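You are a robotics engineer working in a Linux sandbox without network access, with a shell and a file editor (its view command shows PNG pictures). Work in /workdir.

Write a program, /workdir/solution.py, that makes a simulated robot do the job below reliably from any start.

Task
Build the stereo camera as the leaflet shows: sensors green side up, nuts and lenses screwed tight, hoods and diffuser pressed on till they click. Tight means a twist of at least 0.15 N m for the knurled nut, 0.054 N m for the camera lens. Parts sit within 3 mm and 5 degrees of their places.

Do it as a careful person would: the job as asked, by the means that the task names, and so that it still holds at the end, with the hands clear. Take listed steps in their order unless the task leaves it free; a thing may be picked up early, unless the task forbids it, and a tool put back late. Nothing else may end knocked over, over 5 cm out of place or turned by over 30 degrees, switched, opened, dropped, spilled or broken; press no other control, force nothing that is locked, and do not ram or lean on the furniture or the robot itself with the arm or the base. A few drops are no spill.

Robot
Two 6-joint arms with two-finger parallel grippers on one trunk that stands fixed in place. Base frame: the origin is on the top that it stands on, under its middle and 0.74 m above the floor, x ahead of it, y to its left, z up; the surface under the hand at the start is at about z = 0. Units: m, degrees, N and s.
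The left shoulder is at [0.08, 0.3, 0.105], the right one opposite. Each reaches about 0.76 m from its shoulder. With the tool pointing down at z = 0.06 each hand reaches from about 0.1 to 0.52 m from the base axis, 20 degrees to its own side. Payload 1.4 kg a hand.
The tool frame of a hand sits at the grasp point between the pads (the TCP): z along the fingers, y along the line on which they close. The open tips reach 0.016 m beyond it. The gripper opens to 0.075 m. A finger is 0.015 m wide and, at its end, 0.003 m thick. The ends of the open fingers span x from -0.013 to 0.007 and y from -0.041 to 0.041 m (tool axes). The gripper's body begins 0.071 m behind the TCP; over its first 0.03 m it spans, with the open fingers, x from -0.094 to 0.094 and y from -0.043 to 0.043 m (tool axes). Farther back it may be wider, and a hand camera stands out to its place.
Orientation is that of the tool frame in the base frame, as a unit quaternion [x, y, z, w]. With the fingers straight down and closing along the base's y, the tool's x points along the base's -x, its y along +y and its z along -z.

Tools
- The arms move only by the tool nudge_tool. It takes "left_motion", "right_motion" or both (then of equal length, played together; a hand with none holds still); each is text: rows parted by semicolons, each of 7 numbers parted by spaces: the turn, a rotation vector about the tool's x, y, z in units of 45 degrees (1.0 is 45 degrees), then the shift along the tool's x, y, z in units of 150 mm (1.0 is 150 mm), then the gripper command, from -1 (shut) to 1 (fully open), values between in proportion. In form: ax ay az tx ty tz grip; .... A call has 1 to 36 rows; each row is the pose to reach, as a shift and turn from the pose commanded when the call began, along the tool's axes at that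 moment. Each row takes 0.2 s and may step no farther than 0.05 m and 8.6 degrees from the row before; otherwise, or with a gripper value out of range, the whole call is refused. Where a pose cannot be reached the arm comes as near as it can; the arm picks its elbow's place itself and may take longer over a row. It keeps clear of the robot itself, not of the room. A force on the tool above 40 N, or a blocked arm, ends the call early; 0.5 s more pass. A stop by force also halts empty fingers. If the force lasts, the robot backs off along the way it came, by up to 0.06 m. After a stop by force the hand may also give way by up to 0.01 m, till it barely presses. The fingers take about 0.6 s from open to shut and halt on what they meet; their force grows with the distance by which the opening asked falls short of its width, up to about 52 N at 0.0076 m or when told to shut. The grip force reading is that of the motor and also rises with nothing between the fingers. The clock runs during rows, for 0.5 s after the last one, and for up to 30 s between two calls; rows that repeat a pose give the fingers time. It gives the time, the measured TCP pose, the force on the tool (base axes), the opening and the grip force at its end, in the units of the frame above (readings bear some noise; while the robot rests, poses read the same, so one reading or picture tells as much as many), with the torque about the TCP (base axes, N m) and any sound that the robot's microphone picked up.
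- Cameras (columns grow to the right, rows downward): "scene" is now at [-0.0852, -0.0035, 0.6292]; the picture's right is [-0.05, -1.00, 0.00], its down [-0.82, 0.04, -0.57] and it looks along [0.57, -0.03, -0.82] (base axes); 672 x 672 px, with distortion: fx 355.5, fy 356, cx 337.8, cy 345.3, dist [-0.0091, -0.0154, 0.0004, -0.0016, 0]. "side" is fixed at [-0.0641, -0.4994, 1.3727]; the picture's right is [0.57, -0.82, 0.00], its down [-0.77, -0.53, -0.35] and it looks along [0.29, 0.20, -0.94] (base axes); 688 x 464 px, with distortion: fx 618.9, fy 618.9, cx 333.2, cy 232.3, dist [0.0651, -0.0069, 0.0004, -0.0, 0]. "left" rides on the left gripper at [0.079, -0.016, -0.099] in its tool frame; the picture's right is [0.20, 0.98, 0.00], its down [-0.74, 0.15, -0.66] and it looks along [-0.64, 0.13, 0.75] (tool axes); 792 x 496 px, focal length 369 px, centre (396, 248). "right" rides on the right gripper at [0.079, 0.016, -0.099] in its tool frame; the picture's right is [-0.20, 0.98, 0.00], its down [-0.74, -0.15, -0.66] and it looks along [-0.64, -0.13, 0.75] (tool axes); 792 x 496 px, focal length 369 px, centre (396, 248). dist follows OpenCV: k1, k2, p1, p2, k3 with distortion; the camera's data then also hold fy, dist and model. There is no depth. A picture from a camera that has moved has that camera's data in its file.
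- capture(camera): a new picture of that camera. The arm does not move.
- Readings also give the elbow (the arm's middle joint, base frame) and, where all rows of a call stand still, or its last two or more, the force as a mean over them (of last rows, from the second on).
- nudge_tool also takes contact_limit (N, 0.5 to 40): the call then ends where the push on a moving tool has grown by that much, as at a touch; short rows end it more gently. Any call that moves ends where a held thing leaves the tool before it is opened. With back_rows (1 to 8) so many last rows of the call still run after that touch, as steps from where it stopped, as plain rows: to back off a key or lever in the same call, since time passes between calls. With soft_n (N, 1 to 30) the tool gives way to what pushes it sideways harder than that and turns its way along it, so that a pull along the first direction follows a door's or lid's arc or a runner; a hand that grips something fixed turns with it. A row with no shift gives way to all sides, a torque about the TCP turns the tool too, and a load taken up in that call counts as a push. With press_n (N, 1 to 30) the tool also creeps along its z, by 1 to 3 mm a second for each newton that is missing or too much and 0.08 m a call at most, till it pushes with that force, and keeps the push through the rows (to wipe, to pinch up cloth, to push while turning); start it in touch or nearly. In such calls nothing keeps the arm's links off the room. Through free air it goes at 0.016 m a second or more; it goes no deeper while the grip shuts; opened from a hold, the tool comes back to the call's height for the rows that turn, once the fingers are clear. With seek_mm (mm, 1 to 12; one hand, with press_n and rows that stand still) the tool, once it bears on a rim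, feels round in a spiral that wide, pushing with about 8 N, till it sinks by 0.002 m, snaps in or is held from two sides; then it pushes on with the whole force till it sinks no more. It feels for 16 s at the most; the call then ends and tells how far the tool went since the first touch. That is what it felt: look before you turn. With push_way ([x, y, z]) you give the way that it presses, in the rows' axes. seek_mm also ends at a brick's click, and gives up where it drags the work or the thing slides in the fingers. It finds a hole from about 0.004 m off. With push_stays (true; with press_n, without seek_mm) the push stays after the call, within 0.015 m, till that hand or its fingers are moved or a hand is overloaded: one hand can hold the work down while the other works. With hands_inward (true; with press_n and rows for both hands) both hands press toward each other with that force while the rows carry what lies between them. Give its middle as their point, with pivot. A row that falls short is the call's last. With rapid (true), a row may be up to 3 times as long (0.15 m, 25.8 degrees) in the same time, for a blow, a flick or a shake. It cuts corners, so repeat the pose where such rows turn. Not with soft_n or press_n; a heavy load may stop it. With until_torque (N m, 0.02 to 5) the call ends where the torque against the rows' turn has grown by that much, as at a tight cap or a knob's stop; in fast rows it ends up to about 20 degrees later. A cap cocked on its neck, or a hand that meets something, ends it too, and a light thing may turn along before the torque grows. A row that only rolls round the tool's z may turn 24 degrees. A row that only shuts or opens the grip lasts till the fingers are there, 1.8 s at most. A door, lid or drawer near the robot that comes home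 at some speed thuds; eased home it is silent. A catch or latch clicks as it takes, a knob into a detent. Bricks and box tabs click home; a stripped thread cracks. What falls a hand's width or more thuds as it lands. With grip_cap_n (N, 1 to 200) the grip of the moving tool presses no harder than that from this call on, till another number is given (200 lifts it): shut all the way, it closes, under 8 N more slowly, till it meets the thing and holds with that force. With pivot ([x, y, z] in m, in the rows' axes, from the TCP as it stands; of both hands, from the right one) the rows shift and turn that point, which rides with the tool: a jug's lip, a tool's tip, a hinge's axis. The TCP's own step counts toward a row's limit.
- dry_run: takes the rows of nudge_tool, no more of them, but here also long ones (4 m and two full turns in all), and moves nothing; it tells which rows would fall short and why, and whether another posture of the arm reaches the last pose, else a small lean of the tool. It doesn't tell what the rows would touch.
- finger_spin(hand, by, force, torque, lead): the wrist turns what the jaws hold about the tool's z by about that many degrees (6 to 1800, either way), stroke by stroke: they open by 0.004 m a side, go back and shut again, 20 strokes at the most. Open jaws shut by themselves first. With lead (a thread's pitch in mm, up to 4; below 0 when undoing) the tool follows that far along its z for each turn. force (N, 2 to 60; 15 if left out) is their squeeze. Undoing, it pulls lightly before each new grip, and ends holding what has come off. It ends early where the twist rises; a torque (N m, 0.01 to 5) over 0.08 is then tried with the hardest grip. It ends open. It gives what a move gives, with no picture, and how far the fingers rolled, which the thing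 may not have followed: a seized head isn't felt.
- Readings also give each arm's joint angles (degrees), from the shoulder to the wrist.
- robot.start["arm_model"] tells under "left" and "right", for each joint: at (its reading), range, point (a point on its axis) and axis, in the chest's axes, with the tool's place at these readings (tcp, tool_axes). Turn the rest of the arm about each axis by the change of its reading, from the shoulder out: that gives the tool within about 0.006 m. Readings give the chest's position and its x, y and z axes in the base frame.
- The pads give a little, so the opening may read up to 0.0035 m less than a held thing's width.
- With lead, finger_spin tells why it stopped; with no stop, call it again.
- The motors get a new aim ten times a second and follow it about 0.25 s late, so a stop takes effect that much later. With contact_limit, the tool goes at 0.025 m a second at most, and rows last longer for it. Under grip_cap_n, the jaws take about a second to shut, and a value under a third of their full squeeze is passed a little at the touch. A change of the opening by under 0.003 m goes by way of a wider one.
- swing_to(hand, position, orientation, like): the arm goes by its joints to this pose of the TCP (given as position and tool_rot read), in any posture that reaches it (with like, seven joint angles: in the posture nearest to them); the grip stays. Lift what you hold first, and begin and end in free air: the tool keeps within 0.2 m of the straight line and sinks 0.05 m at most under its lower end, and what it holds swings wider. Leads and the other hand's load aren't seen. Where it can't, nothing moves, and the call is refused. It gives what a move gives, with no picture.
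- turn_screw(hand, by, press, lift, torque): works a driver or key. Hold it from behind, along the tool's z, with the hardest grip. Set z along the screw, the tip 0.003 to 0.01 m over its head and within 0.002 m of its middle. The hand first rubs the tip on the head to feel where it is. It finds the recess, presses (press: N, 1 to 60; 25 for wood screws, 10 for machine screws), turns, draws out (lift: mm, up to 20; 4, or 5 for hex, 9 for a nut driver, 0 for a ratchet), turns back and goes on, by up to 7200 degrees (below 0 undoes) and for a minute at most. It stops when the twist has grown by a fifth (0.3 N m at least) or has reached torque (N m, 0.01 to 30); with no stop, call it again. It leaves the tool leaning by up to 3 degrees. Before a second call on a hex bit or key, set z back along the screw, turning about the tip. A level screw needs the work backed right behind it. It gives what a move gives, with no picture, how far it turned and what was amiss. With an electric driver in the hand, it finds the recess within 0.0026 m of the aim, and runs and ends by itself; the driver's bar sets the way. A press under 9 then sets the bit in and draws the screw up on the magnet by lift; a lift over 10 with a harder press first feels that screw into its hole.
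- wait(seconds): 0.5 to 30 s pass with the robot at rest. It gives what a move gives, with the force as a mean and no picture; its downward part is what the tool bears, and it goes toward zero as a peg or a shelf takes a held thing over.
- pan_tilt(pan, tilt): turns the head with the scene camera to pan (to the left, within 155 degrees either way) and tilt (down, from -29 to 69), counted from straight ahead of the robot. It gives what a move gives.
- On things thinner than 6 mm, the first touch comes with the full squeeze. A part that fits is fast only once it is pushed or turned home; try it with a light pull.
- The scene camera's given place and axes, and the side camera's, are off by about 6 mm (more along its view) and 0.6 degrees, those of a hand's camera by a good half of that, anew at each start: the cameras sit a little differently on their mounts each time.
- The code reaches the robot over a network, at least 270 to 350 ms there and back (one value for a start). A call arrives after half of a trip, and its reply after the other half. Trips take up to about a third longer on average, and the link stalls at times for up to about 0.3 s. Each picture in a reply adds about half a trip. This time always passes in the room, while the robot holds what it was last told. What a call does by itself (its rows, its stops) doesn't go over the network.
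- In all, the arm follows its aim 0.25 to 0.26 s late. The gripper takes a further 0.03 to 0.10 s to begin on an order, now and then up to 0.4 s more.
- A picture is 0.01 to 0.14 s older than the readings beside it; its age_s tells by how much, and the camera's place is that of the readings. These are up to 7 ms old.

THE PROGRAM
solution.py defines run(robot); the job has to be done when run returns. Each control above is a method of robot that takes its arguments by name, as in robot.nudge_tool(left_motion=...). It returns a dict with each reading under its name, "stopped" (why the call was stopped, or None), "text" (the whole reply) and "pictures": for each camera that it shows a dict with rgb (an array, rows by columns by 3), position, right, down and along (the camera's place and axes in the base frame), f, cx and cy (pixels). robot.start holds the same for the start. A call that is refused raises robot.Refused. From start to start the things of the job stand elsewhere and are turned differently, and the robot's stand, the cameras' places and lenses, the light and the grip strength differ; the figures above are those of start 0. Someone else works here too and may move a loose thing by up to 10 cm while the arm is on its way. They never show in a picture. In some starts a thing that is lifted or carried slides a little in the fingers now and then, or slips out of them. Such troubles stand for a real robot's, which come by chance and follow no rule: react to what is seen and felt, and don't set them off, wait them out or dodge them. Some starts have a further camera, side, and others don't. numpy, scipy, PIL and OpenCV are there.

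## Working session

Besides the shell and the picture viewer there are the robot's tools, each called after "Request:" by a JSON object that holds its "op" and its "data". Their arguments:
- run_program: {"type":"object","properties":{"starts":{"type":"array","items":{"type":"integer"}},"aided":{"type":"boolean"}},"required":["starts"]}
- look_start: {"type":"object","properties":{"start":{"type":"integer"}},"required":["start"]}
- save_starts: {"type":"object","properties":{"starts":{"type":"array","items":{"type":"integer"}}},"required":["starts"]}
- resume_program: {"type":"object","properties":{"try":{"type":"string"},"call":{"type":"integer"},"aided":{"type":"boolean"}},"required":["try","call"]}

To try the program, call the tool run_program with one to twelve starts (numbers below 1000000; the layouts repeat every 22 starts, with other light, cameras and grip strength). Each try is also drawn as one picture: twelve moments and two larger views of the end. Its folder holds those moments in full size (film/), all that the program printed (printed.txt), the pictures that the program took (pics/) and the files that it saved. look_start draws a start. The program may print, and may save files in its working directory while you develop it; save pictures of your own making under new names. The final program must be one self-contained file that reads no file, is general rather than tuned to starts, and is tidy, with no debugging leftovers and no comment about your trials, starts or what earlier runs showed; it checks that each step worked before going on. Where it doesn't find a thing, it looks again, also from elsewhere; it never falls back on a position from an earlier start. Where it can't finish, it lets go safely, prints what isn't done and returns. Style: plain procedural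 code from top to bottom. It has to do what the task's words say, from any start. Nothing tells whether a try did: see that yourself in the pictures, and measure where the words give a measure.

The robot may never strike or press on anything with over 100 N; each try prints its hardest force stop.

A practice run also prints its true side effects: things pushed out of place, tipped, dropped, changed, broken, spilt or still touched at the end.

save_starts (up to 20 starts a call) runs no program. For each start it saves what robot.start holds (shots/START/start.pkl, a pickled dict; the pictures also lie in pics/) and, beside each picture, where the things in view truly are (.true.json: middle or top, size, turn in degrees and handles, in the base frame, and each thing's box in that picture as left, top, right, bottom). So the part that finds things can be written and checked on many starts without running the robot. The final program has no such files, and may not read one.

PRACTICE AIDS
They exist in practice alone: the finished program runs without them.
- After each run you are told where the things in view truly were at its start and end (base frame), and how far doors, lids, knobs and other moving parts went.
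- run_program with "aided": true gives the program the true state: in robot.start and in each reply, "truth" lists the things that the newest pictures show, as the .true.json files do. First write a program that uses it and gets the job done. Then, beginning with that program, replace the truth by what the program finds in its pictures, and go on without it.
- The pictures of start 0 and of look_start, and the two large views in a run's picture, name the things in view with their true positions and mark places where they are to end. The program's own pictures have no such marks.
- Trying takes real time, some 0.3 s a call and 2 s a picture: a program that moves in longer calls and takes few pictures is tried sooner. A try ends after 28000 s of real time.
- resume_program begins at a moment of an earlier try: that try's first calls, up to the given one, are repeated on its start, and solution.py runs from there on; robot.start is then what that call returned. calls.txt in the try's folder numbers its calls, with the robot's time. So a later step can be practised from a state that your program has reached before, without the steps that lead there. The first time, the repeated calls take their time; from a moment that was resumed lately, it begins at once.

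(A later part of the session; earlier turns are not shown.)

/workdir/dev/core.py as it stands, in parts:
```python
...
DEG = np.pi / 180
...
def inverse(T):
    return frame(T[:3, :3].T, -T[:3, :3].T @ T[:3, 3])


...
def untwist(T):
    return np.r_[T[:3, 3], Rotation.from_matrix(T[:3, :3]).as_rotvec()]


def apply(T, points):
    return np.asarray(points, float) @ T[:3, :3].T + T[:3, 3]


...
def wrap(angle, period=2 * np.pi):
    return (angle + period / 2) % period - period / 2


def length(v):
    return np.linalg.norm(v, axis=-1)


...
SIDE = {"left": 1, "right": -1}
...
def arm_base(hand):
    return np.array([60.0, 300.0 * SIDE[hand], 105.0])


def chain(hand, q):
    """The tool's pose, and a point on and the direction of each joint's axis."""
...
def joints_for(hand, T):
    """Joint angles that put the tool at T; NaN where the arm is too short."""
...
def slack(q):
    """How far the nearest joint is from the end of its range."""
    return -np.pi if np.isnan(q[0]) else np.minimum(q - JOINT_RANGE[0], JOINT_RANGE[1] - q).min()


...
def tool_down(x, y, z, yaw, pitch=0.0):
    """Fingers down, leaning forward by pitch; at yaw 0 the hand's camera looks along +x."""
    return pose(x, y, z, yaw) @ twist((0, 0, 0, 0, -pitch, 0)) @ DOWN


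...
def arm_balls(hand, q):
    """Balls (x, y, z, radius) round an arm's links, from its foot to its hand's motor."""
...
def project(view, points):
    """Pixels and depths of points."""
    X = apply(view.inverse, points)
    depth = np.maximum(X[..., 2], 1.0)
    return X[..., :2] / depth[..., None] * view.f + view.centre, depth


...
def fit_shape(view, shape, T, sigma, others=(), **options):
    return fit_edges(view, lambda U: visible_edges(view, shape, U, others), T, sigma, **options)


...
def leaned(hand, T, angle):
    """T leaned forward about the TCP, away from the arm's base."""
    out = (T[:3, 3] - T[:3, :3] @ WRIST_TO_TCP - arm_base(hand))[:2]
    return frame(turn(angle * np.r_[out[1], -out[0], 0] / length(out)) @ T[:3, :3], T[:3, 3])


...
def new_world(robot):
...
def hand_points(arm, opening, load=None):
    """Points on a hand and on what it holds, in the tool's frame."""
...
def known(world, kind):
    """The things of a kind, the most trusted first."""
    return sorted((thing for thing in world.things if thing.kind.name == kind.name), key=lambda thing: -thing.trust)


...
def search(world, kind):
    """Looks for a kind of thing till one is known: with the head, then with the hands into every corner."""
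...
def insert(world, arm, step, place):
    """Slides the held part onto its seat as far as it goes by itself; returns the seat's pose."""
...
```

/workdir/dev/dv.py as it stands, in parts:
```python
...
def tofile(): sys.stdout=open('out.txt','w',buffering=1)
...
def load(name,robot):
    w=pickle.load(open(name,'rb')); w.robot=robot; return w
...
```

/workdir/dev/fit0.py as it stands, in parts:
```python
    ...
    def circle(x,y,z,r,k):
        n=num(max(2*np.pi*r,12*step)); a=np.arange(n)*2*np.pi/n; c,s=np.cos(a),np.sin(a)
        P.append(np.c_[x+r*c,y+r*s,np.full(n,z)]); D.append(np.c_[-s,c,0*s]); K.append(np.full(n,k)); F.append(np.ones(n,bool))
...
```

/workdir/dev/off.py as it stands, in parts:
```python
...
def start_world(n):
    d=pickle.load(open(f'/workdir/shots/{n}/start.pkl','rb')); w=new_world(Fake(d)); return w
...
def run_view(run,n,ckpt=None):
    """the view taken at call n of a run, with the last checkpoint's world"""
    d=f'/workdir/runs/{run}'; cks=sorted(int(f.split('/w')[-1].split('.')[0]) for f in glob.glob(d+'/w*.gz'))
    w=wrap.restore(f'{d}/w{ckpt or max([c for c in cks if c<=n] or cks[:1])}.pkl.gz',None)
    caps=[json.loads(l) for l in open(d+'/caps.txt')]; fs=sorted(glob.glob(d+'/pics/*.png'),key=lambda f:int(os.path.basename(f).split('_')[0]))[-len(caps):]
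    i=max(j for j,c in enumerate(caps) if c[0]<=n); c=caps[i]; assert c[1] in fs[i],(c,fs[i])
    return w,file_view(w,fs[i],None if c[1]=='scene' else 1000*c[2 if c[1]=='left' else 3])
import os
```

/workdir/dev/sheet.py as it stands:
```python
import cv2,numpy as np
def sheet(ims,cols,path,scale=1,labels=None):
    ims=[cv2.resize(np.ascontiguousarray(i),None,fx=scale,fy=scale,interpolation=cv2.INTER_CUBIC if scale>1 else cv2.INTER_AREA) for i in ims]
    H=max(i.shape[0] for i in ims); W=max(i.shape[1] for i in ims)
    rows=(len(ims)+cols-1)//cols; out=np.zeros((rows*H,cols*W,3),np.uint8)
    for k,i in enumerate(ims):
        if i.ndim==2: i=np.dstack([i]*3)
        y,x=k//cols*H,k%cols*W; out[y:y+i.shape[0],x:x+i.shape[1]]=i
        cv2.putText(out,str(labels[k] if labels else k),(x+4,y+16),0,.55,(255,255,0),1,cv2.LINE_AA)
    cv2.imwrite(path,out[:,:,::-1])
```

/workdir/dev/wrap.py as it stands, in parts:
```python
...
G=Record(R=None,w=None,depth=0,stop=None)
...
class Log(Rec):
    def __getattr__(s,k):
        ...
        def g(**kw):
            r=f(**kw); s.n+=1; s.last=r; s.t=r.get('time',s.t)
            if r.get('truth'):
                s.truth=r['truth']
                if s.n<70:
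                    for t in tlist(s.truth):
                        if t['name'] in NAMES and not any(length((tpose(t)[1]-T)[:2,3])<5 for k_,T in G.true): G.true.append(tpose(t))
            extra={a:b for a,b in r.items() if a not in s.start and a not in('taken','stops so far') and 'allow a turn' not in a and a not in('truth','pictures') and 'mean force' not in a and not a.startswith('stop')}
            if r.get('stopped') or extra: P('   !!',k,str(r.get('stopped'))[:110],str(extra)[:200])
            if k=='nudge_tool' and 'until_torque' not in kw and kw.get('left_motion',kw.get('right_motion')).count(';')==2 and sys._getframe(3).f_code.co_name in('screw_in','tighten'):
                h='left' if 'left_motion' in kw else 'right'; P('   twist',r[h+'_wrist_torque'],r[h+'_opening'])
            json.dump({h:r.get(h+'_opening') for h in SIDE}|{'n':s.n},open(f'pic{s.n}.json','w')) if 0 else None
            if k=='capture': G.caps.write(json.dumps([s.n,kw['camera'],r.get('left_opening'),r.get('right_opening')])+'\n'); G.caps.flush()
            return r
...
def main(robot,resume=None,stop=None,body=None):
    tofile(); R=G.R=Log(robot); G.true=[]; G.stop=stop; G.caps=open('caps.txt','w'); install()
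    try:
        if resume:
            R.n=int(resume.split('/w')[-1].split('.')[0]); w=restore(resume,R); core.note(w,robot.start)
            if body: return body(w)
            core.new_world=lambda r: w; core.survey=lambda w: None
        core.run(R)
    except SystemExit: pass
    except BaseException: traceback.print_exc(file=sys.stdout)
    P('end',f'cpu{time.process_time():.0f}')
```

```bash
cd /workdir; python - <<'E'
import re
s=open('dev/wrap.py').read()
s=s.replace("""            json.dump({h:r.get(h+'_opening') for h in SIDE}|{'n':s.n},open(f'pic{s.n}.json','w')) if 0 else None
""","""            if 'left_opening' in r: G.op=[r['left_opening'],r['right_opening']]
""")
s=s.replace("json.dumps([s.n,kw['camera'],r.get('left_opening'),r.get('right_opening')])","json.dumps([s.n,kw['camera'],*G.op])")
s=s.replace("G.true=[]; G.stop=stop;","G.true=[]; G.op=[robot.start['left_opening'],robot.start['right_opening']]; G.stop=stop;")
open('dev/wrap.py','w').write(s)
s=open('dev/off.py').read()
s=s.replace("None if c[1]=='scene' else 1000*c[2 if c[1]=='left' else 3])","None if c[1]=='scene' else 1000*(c[2 if c[1]=='left' else 3] or .036))")
open('dev/off.py','w').write(s)
E
cd dev; cat > t_pin.py <<'E'
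from off import *
ims=[]
for n in (61,63,90,117):
    w,v=run_view('020_start13',n)
    work=known(w,w.work_kind)[0].spot.pose
    T,su,_=fit_shape(v,w.work_kind.shape,work,(4,4,1.5,.5*DEG,.5*DEG,1.5*DEG),search=10)
    im=cv2.resize(v.rgb,None,fx=2,fy=2,interpolation=cv2.INTER_CUBIC)
    for x in (-75,-45,45,75):
        for z,c in ((8,(255,0,0)),(24,(0,255,0)),(28,(255,0,255))):
            p=project(v,apply(T,(x,0,z)))[0]; cv2.circle(im,tuple(int(t) for t in (p+.5)*2),2,c,-1)
    for x in (-108,108):
        p=project(v,apply(T,(x,0,54)))[0]; cv2.circle(im,tuple(int(t) for t in (p+.5)*2),2,(255,0,255),-1)
    ims.append(im[200:900,300:1300]); print(su)
sheet(ims,2,'../view/c.png',0.9)
E
python t_pin.py
```

```text
0.8195876288659794
0.7055837563451777
0.7600806451612904
0.6685082872928176
```

View /workdir/view/c.png

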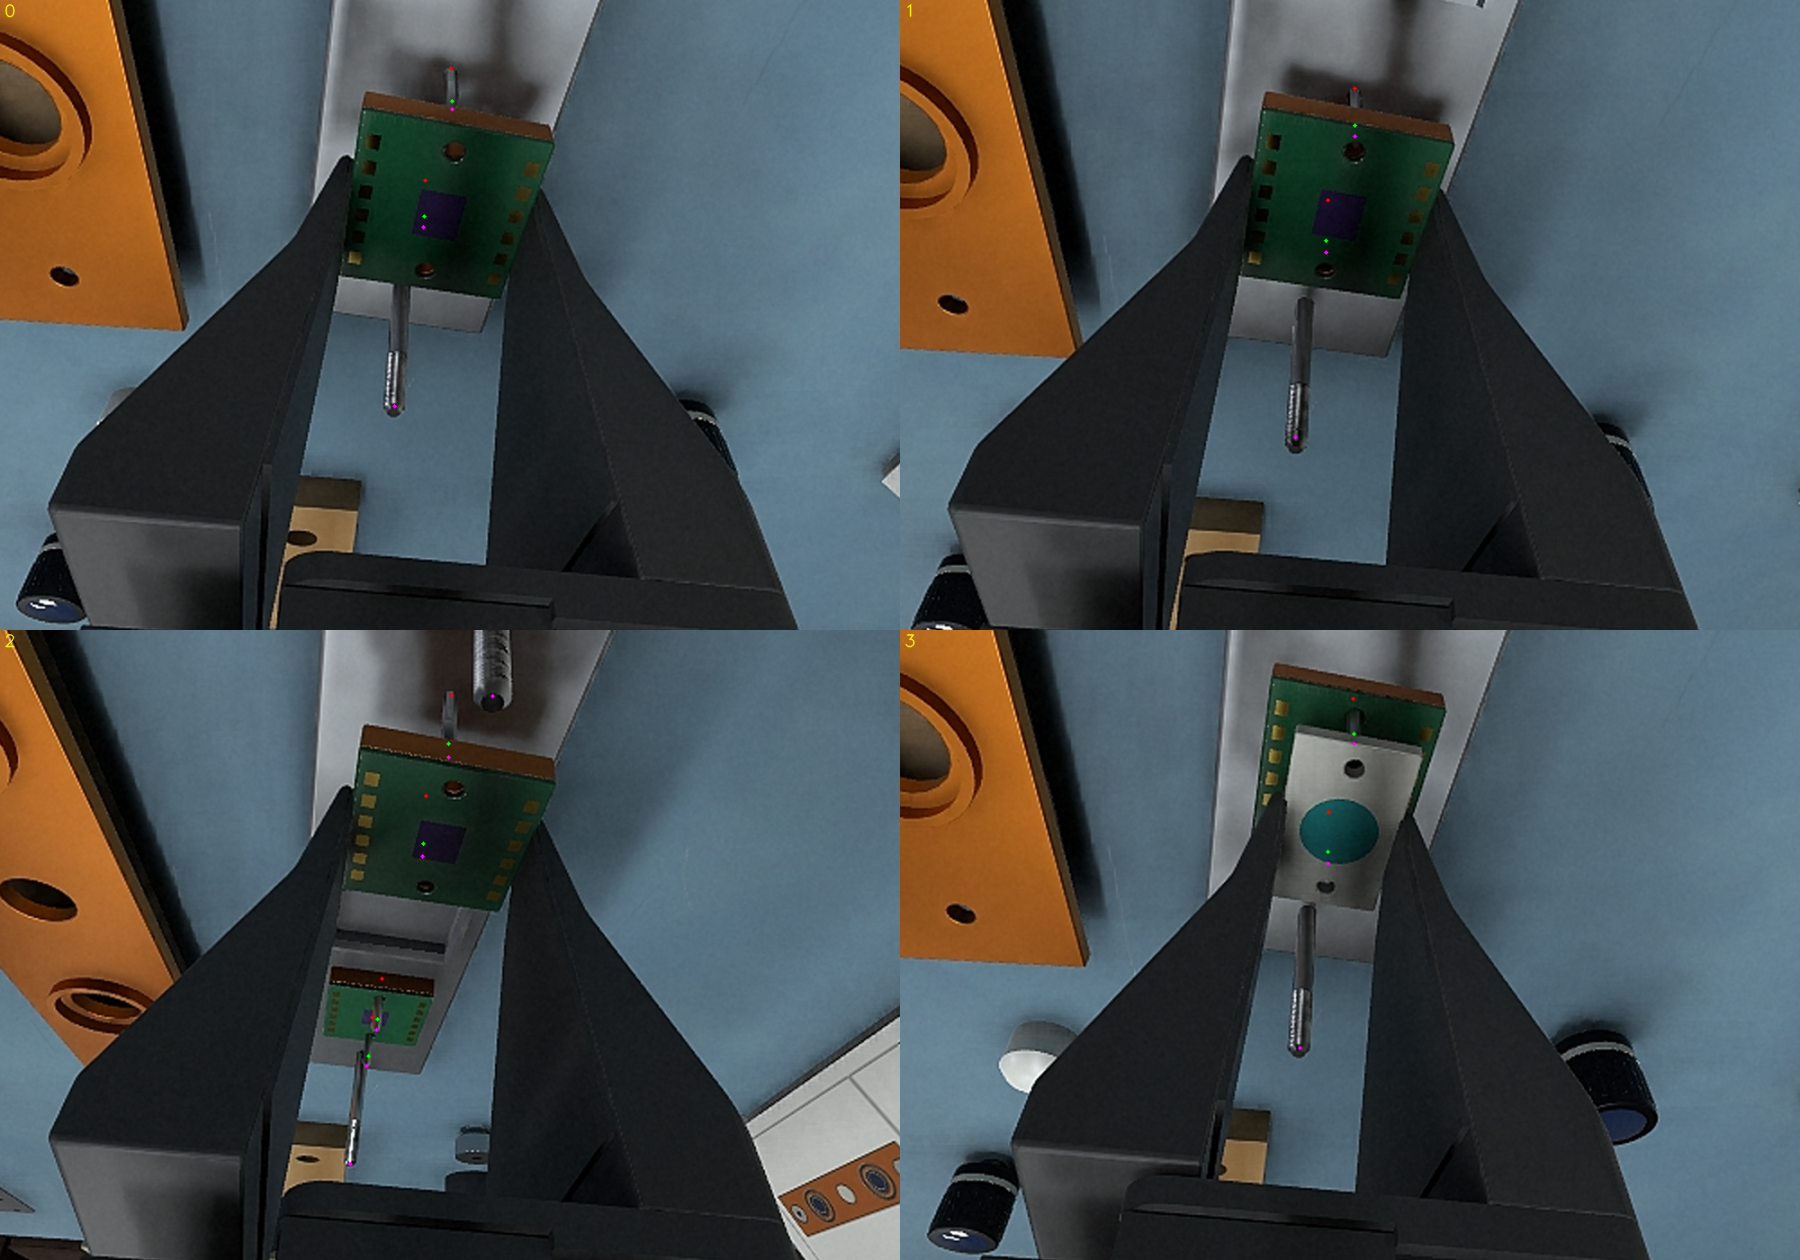

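```bash
cd /workdir; grep -v observe runs/020_start8/out.txt | cut -c1-330 | sed -n 3,40p; tail -5 runs/020_start8/calls.txt | cut -c1-300
```

```text
[27 71s] calibrated left (-1.1 -0.3 -0.7 -1.5 1.1 3.1 0.1 0.0 0.1 0.6) (-4.5 -0.1 -1.7) mount (1.0 1.8 5.1) misfit (0.3 0.7 1.9)
[40 110s] calibrated right (-1.1 -0.1 1.2 -1.6 1.2 3.0 0.1 0.1 0.6 0.5) (-3.6 2.1 4.2) mount (0.7 3.0 0.5) misfit (0.4 0.9 3.2)
[46 117s] round nut88:5 boar74:2 nut85:5 boar75:6 filt81:2 proj75:6 diff90@501,-175 hood81:7 hold87:6 filt77:3 hood80@696,157 spac89:2 spac88:2 lens54:7 hold89:4 nut32@408,256 nut32@352,258 nut30@448,255 plat89:5 plat89:5 hold64@638,-220 lens62:7 leaflet (400.0 258.0) 88
[46 117s] ===== sensor board -60 cpu44
[46 117s]  plan right pitch 0 q6 -56 w36 cost 0.7 True (445.8 -135.8 17.0) trust 0.75
[48 130s]  plan right pitch 0 q6 -56 w36 cost 0.4 True (445.6 -135.6 17.0) trust 0.78
[57 143s] SETBACK the part left the fingers ['build_in', 'pick', 'rise', 'follow', 'play']
the part left the fingers
[65 156s] round nut88:5 boar74:2 nut85:5 filt81:2 proj75:6 diff90@501,-175 hood81:7 hold87:6 filt77:3 hood80@696,157 spac89:2 spac88:2 lens54:7 hold89:4 nut32@408,256 nut32@352,258 nut30@448,255 plat89:5 plat89:5 hold64@638,-218 lens62:8 boar62:6 leaflet (400.0 258.0) 88
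[65 156s] ===== sensor board -60 cpu53
[65 156s]  plan right pitch 0 q6 -55 w36 cost 0.7 True (445.2 -136.1 17.0) trust 0.62
[67 168s]  plan right pitch 0 q6 -57 w36 cost 0.4 True (443.8 -135.4 17.0) trust 0.77
[77 183s]  picked open 35.4 su 0.78 (1.1 -0.2 -0.6 -0.1 -0.6 -0.2)
[80 188s]   load (-0.1 0.0 0.0 -0.4 -0.2 -0.2) su 0.85
[80 188s]   work (-0.0 0.1 1.3 0.6 0.1 -0.0) su 0.79
[82 190s]   load (-0.1 0.0 0.2 0.2 -0.0 0.1) su 0.85
[82 190s]   work (0.0 -0.2 0.7 0.3 0.1 -0.1) su 0.76
[85 194s]   lined (0.3 -0.2 15.1 -0.2 0.0 -0.1) F(0.2 1.2 -0.2) cmd (-0.3 0.3 3.4)
[86 197s]   lower 9.0 (0.2 -0.3 9.3 -0.4 -0.1 -0.1) F(-1.4 -1.3 -1.3)
[87 199s]   lower -3.0 (0.7 -0.0 -1.0 -0.2 -0.2 -0.0) F(0.9 1.0 -0.9)
[89 202s] ===== sensor board 60 cpu55
[89 202s]  plan left pitch 12 q6 -66 w40 cost 3.9 True (-52.6 105.4 17.7) trust 0.74
[92 218s]    !! nudge_tool None {'left hand out of reach, approached as far as the arm can': "row 2 (row 2: the arm would meet the robot's body; short by 0.03 m and 7.0 degrees)"}
[92 218s] SETBACK the arm was stopped on its way ['build_in', 'pick', 'approach', 'go_over', 'travel']
the arm was stopped on its way
[99 233s] round nut88:5 boar74:1 nut85:5 filt81:2 proj75:6 diff90@501,-175 hood81:7 hold87:6 filt77:3 hood80@697,157 spac89:2 spac88:2 lens54:7 hold89:4 nut32@408,256 nut32@352,258 nut30@448,255 plat89:5 plat89:5 hold64@638,-218 lens62:8 leaflet (400.0 258.0) 88
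[99 233s] ===== sensor board 60 cpu64
[99 233s]  plan left pitch 12 q6 -66 w40 cost 3.9 True (-52.6 105.4 17.7) trust 0.74
[100 248s]    !! nudge_tool None {'left hand out of reach, approached as far as the arm can': "row 33 (row 33: the arm would meet the robot's body; short by 0.014 m and 4.0 degrees)"}
[100 248s] SETBACK the arm was stopped on its way ['build_in', 'pick', 'approach', 'go_over', 'travel']
the arm was stopped on its way
[107 263s] round nut88:5 boar74:2 nut85:5 filt81:2 proj75:6 diff90@501,-175 hood81:7 hold87:6 filt77:3 hood80@697,157 spac89:2 spac88:2 lens54:7 hold89:4 nut32@408,256 nut32@352,258 nut30@448,255 plat89:5 plat89:5 hold64@637,-218 lens62:8 leaflet (400.0 258.0) 88
[107 263s] ===== sensor board 60 cpu72
[107 263s]  plan left pitch 12 q6 -66 w40 cost 3.9 True (-52.6 105.5 17.7) trust 0.74
[108 279s]    !! nudge_tool None {'left hand out of reach, approached as far as the arm can': "row 33 (row 33: the arm would meet the robot's body; short by 0.012 m and 3.0 degrees)"}
[108 279s] SETBACK the arm was stopped on its way ['build_in', 'pick', 'approach', 'go_over', 'travel']
the arm was stopped on its way
[115 294s] round nut88:5 boar74:2 nut85:5 filt81:2 proj75:6 diff90@501,-175 hood81:7 hold87:6 filt77:3 hood80@697,157 spac89:2 spac88:2 lens54:7 hold89:5 nut32@408,256 nut32@352,258 nut30@448,255 plat89:5 plat89:5 hold64@637,-218 lens62:8 leaflet (400.0 258.0) 88
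129 351.4 s capture
130 354.1 s pan_tilt
131 354.4 s capture
132 368.6 s nudge_tool
133 376.2 s nudge_tool
```

View /workdir/runs/020_start8/film.png

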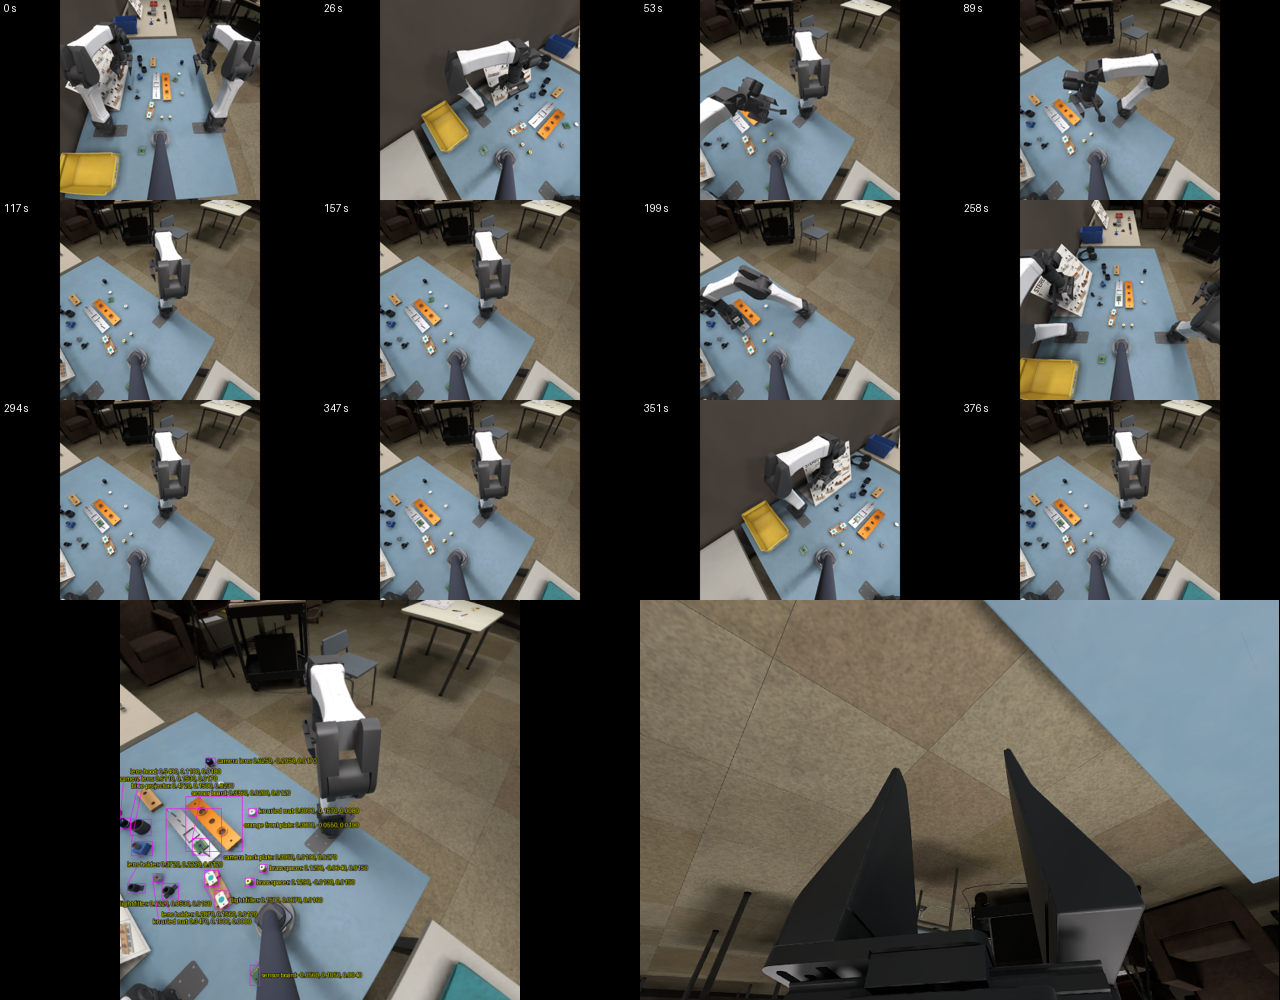

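```bash
cd /workdir; cat solution.py; cat > dev/x11.py <<'E'
from dv import *
def rows_of(cmd,poses):
    return "; ".join(" ".join(f"{v:.6f}" for v in (*s[3:]/(45*DEG),*s[:3]/150,1)) for s in [untwist(inverse(cmd)@T) for T in poses])
def main(robot):
    tofile(); w=new_world(robot); rnd=np.random.default_rng(0); out=[]
    a=w.arms['left']; q0=joints_for('left',a.command); n=0
    while n<260:
        r,z,roll,pitch=rnd.uniform((110,15,-2,-.3),(480,200,2,.9)); side=rnd.choice([0,1],p=[.7,.3])
        T=leaned('left',tool_down(60+r,300,z,roll),pitch*rnd.integers(2)); q=joints_for('left',T)
        if slack(q)<3*DEG: continue
        qs=[q0+(q-q0)*t for t in (1/6,2/6,.5,4/6,5/6,1)]+[q+np.r_[b,0,0,0,0,0]*DEG for b in np.linspace(-20,-140,30)]
        try: rep=robot.dry_run(left_motion=rows_of(a.command,[chain('left',x)[0] for x in qs]))
        except robot.Refused as e: print('refused',e); n+=1; continue
        if n<6: print({k:v for k,v in rep.items() if k!='pictures'})
        out.append((qs,rep['text'])); n+=1
    pickle.dump(out,open('probe.pkl','wb'))
E
cat > solution.py <<'E'
import sys; sys.path.insert(0,'/workdir/dev')
def run(robot):
    import x11; x11.main(robot)
E
```

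```text
import sys
sys.path.insert(0, "/workdir/dev")
import wrap
def run(robot):
    wrap.main(robot, stop=lambda w: len(w.to_do) <= 13)
```

Request:
{"op": "run_program", "data": {"starts": [13]}}

```text
start 13: the program ran to its end; ended at 76 s after 260 calls; force stops 0; side effects: none; picture: runs/021_start13/film.png
truly, at the start (base frame, m): camera back plate middle [0.376, 0.136, 0.027], turned -93.0 degrees; sensor board middle [0.543, 0.423, 0.004], turned 53.0 degrees; light filter middle [0.329, 0.385, 0.016], turned -68.0 degrees; lens holder middle [0.244, 0.306, 0.012], turned -14.0 degrees; brass spacer middle [0.469, 0.31, 0.015], turned 29.0 degrees; light filter middle [0.356, 0.316, 0.016], turned -68.0 degrees; lens holder middle [0.31, 0.518, 0.012], turned -32.0 degrees; brass spacer middle [0.49, -0.074, 0.015], turned 149.0 degrees; blue projector middle [0.495, 0.258, 0.023], turned 61.0 degrees; orange front plate middle [0.276, 0.133, 0.019], turned -87.0 degrees; knurled nut middle [0.207, 0.133, 0.008], turned 87.0 degrees; camera lens middle [0.474, -0.028, 0.017], turned -144.0 degrees; lens hood middle [0.31, -0.272, 0.018], turned -125.0 degrees; knurled nut middle [0.44, -0.083, 0.008], turned 127.0 degrees; camera lens middle [0.247, -0.153, 0.017], turned -40.0 degrees; lens hood middle [0.457, -0.182, 0.018], turned 127.0 degrees
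truly, at the end (base frame, m): camera back plate middle [0.376, 0.136, 0.027], turned -93.0 degrees; sensor board middle [0.543, 0.423, 0.004], turned 53.0 degrees; light filter middle [0.329, 0.385, 0.016], turned -68.0 degrees; lens holder middle [0.244, 0.306, 0.012], turned -14.0 degrees; brass spacer middle [0.469, 0.31, 0.015], turned 29.0 degrees; light filter middle [0.356, 0.316, 0.016], turned -68.0 degrees; lens holder middle [0.31, 0.518, 0.012], turned -32.0 degrees; brass spacer middle [0.49, -0.074, 0.015], turned 149.0 degrees; blue projector middle [0.495, 0.258, 0.023], turned 61.0 degrees; orange front plate middle [0.276, 0.133, 0.019], turned -87.0 degrees; knurled nut middle [0.207, 0.133, 0.008], turned 87.0 degrees; camera lens middle [0.474, -0.028, 0.017], turned -144.0 degrees; lens hood middle [0.31, -0.272, 0.018], turned -125.0 degrees; knurled nut middle [0.44, -0.083, 0.008], turned 127.0 degrees; camera lens middle [0.247, -0.153, 0.017], turned -40.0 degrees; lens hood middle [0.457, -0.182, 0.018], turned 127.0 degrees
```

```bash
cd /workdir; cut -c1-700 runs/021_start13/out.txt | head -8; grep -c refused runs/021_start13/out.txt
```

```text
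{'stopped': None, 'text': "left hand would fall short: row 25, 26, 27, 28, 29, 30, 31, 32, 33, 34, 35, 36 (row 25: the arm would meet the robot's body; short by 0.015 m and 3.0 degrees; another posture of the arm reaches the last pose)", 'left hand would fall short': "row 25, 26, 27, 28, 29, 30, 31, 32, 33, 34, 35, 36 (row 25: the arm would meet the robot's body; short by 0.015 m and 3.0 degrees; another posture of the arm reaches the last pose)"}
{'stopped': None, 'text': "left hand would fall short: row 24, 25, 26, 27, 28, 29, 30, 31, 32, 33, 34, 35, 36 (row 24: the arm would meet the robot's body; short by 0.022 m and 4.0 degrees; another posture of the arm reaches the last pose)", 'left hand would fall short': "row 24, 25, 26, 27, 28, 29, 30, 31, 32, 33, 34, 35, 36 (row 24: the arm would meet the robot's body; short by 0.022 m and 4.0 degrees; another posture of the arm reaches the last pose)"}
{'stopped': None, 'text': "left hand would fall short: row 27, 28, 29, 30, 31, 32, 33, 34, 35, 36 (row 27: the arm would meet the robot's body; short by 0.014 m and 2.0 degrees; another posture of the arm reaches the last pose)", 'left hand would fall short': "row 27, 28, 29, 30, 31, 32, 33, 34, 35, 36 (row 27: the arm would meet the robot's body; short by 0.014 m and 2.0 degrees; another posture of the arm reaches the last pose)"}
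{'stopped': None, 'text': "left hand would fall short: row 25, 26, 27, 28, 29, 30, 31, 32, 33, 34, 35, 36 (row 25: the arm would meet the robot's body; short by 0.029 m and 4.0 degrees; another posture of the arm reaches the last pose)", 'left hand would fall short': "row 25, 26, 27, 28, 29, 30, 31, 32, 33, 34, 35, 36 (row 25: the arm would meet the robot's body; short by 0.029 m and 4.0 degrees; another posture of the arm reaches the last pose)"}
{'stopped': None, 'text': "left hand would fall short: row 27, 28, 29, 30, 31, 32, 33, 34, 35, 36 (row 27: the arm would meet the robot's body; short by 0.029 m and 4.0 degrees; another posture of the arm reaches the last pose)", 'left hand would fall short': "row 27, 28, 29, 30, 31, 32, 33, 34, 35, 36 (row 27: the arm would meet the robot's body; short by 0.029 m and 4.0 degrees; another posture of the arm reaches the last pose)"}
{'stopped': None, 'text': "left hand would fall short: row 27, 28, 29, 30, 31, 32, 33, 34, 35, 36 (row 27: the arm would meet the robot's body; short by 0.012 m and 3.0 degrees; another posture of the arm reaches the last pose)", 'left hand would fall short': "row 27, 28, 29, 30, 31, 32, 33, 34, 35, 36 (row 27: the arm would meet the robot's body; short by 0.012 m and 3.0 degrees; another posture of the arm reaches the last pose)"}
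0
```

```bash
cd /workdir/dev; cat > t_body.py <<'E'
from off import *
import re
out=pickle.load(open('../runs/021_start13/probe.pkl','rb')); w=start_world(13); a=w.arms['left']; pts=hand_points(a,75)
rows=[]; why={}
for qs,t in out:
    m=re.search(r'\(row (\d+): ([^;]*); short by ([\d.]+) m and ([\d.]+)',t)
    k=m.group(2) if m else 'none'; why[k]=why.get(k,0)+1
    if not m or 'body' not in k: continue
    i=int(m.group(1))-1; q=qs[i].copy(); 
    T=chain('left',q)[0]; r=length(T[:2,3]-arm_base('left')[:2])
    if i>6: q[0]+=min(4.2*DEG,float(m.group(3))*1000/r)
    T=chain('left',q)[0]; H=apply(T,pts); L=arm_balls('left',q)
    B=np.vstack([np.c_[H,np.zeros(len(H))],L[4:]])
    d=length(B[:,None,:3]-MAST[:,:3])-B[:,3:]-MAST[:,3]; j,m_=np.unravel_index(d.argmin(),d.shape)
    own=(length(H[:,None]-L[:6,:3])-L[:6,3]).min()
    rows.append((i,d.min(),own,m_,j-len(H),*B[j,:3],*(pts[j] if j<len(H) else (0,0,0)),r,q[0]/DEG))
print(why); R=np.array(rows); np.set_printoptions(precision=0)
print(np.percentile(R[R[:,0]>6][:,1],[0,10,25,50,75,90,100])); print(R[R[:,0]<=6])
S=R[R[:,0]>6]; print(S[np.argsort(-S[:,1])][::6])
E
python t_body.py
```

```text
{"the arm would meet the robot's body": 212, 'none': 25, 'joint 6 at its end (1 is at the shoulder)': 13, 'joint 4 at its end (1 is at the shoulder)': 6, 'the arm would meet the other arm': 3, 'joint 4, 6 at its end (1 is at the shoulder)': 1}
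[-18.  -9.  -3.   2.   5.  15. 128.]
[[   5.  185.   -9.   12.    3.  -58.  256.  325.    0.    0.    0.  125.   20.]
 [   5.  217.  -33.    0. -215.   72.  245.  107.  -94.  -64.  -50.  120.  -21.]
 [   5.  200.   -7.    0. -215.  114.  211.  100.  -94.  -64.  -50.  125.  -20.]
 [   4.  223.  -14.   11.    3.  -95.  295.  303.    0.    0.    0.  139.    2.]
 [   5.  238.  -22.    6.    0.  -20.  309.  191.    0.    0.    0.  159.   -6.]
 [   5.  198.  -12.    0. -215.  126.  199.  105.  -94.  -64.  -50.  119.  -19.]
 [   5.  244.   -8.    7.    0.   45.  301.  232.    0.    0.    0.  161.   -2.]
 [   6.  179.   -3.    1. -215.   83.  199.  106.  -94.  -64.  -50.  129.  -39.]
 [   4.  172.  -13.   13.    4. -120.  239.  325.    0.    0.    0.  125.   19.]
 [   5.  187.   -5.   10.    3. -131.  251.  255.    0.    0.    0.  144.   14.]
 [   4.  201.  -21.    1. -215.  103.  214.  111.  -94.  -64.  -50.  122.  -19.]
 [   4.  237.  -27.    6.    0.  -32.  309.  174.    0.    0.    0.  143.   -6.]
 [   5.  206.   -9.    0. -215.  155.  188.  106.  -94.  -64.  -50.  118.  -17.]
 [   5.  236.  -18.   12.    3.  -33.  303.  343.    0.    0.    0.  113.   -2.]
 [   5.  238.   -8.    7.    0.    4.  305.  213.    0.    0.    0.  151.   -5.]]
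[[  35.  128.   13.    5.  -47.  -37.  154.  157.  -14.   64.  -71.  117. -147.]
 [  14.   92.   47.    1.  -85.  107.   70.   94.  -94.   64.  -50.  205.  -64.]
 [  18.   59.   19.    1.  -85.   27.   83.  101.  -94.   64.  -50.  163.  -84.]
 [  25.   16.    7.    7.   11.   14.   50.  218.    0.    0.    0.  166. -100.]
 [  21.   12.  111.    1.  -86.   23.   18.   94.  -94.   38.  -50.  264.  -88.]
 [  23.    8.   84.    1. -295.   27.   26.   83.   -7.  -41.   13.  261.  -88.]
 [  22.    6.  165.    7. -215.  -19.   18.  194.  -94.  -64.  -50.  328.  -93.]
 [  22.    5.   75.    0. -295.   52.   30.   24.   -7.  -41.   13.  252.  -82.]
 [  21.    5.   75.    1. -229.   40.   12.   72.  -49.  -57.  -35.  250.  -83.]
 [  22.    4.  152.    0. -297.   54.  -18.   31.    6.  -40.   16.  294.  -80.]
 [  22.    4.  129.    0. -283.   55.  -22.   19.    6.  -42.    6.  317.  -82.]
 [  23.    3.  261.    1. -209.    4.  -43.   67.  -64.  -64.  -50.  421.  -94.]
 [  25.    3.  232.    7.   12.    5.  -42.  213.    0.    0.    0.  424.  -99.]
 [  23.    3.  172.    0. -167.   53.   10.   35.    6.   40.   16.  325.  -80.]
 [  26.    3.  180.    5.  -17.   -5.   10.  153.   85.  -30.  -91.  416. -103.]
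 [  22.    2.  101.    4.  -12.   -1.   17.  125.  102.  -21. -108.  236.  -72.]
 [  23.    2.  115.    1. -195.   29.   27.   70.    6.  -64.  -50.  228.  -79.]
 [  20.    1.  212.    1. -215.   29.  -15.   78.  -94.  -64.  -50.  372.  -84.]
 [  26.    0.  182.    6.  -65.  -16.  -14.  170.    6.   64.  -50.  380.  -92.]
 [  25.   -0.  120.    6. -197.  -16.   11.  178.   -4.  -64.  -50.  253.  -90.]
 [  26.   -0.  151.    8.  -13.  -51.   26.  221.   67.  -27. -107.  324.  -95.]
 [  23.   -1.  156.    9.  -12.  -40.   -7.  259.  102.  -21. -108.  325.  -83.]
 [  24.   -2.  213.   10.   -6.  -57.  -15.  287.  104.  -10. -108.  357.  -84.]
 [  26.   -2.  145.    8.  -13.  -47.   22.  232.   67.  -27. -107.  358.  -98.]
 [  22.   -3.  139.    1. -195.   33.   -9.   70.    6.  -64.  -50.  352.  -84.]
 [  25.   -3.  153.    6. -173.  -29.  -19.  163.    6.  -64.  -71.  341.  -92.]
 [  23.   -4.  160.    5.   -5.  -24.  -21.  143.   90.   -7.  -91.  295.  -81.]
 [  24.   -5.  177.    8.  -18.  -35.    3.  232.   99.  -33. -108.  364.  -86.]
 [  24.   -6.  190.    6. -187.  -35.  -20.  174.  -64.  -64.  -71.  378. -100.]
 [  25.   -9.  179.    5.  -24.  -20.  -11.  156.    6.  -43.  -95.  373.  -93.]
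 [  27.   -9.  171.   13.    9.  -49.  -35.  367.    0.    0.    0.  410. -108.]
 [  28.  -12.  158.   12.    7.  -33.  -24.  333.    0.    0.    0.  419. -106.]
 [  29.  -14.  229.   11.    8.  -29.  -25.  308.    0.    0.    0.  411. -105.]]
```

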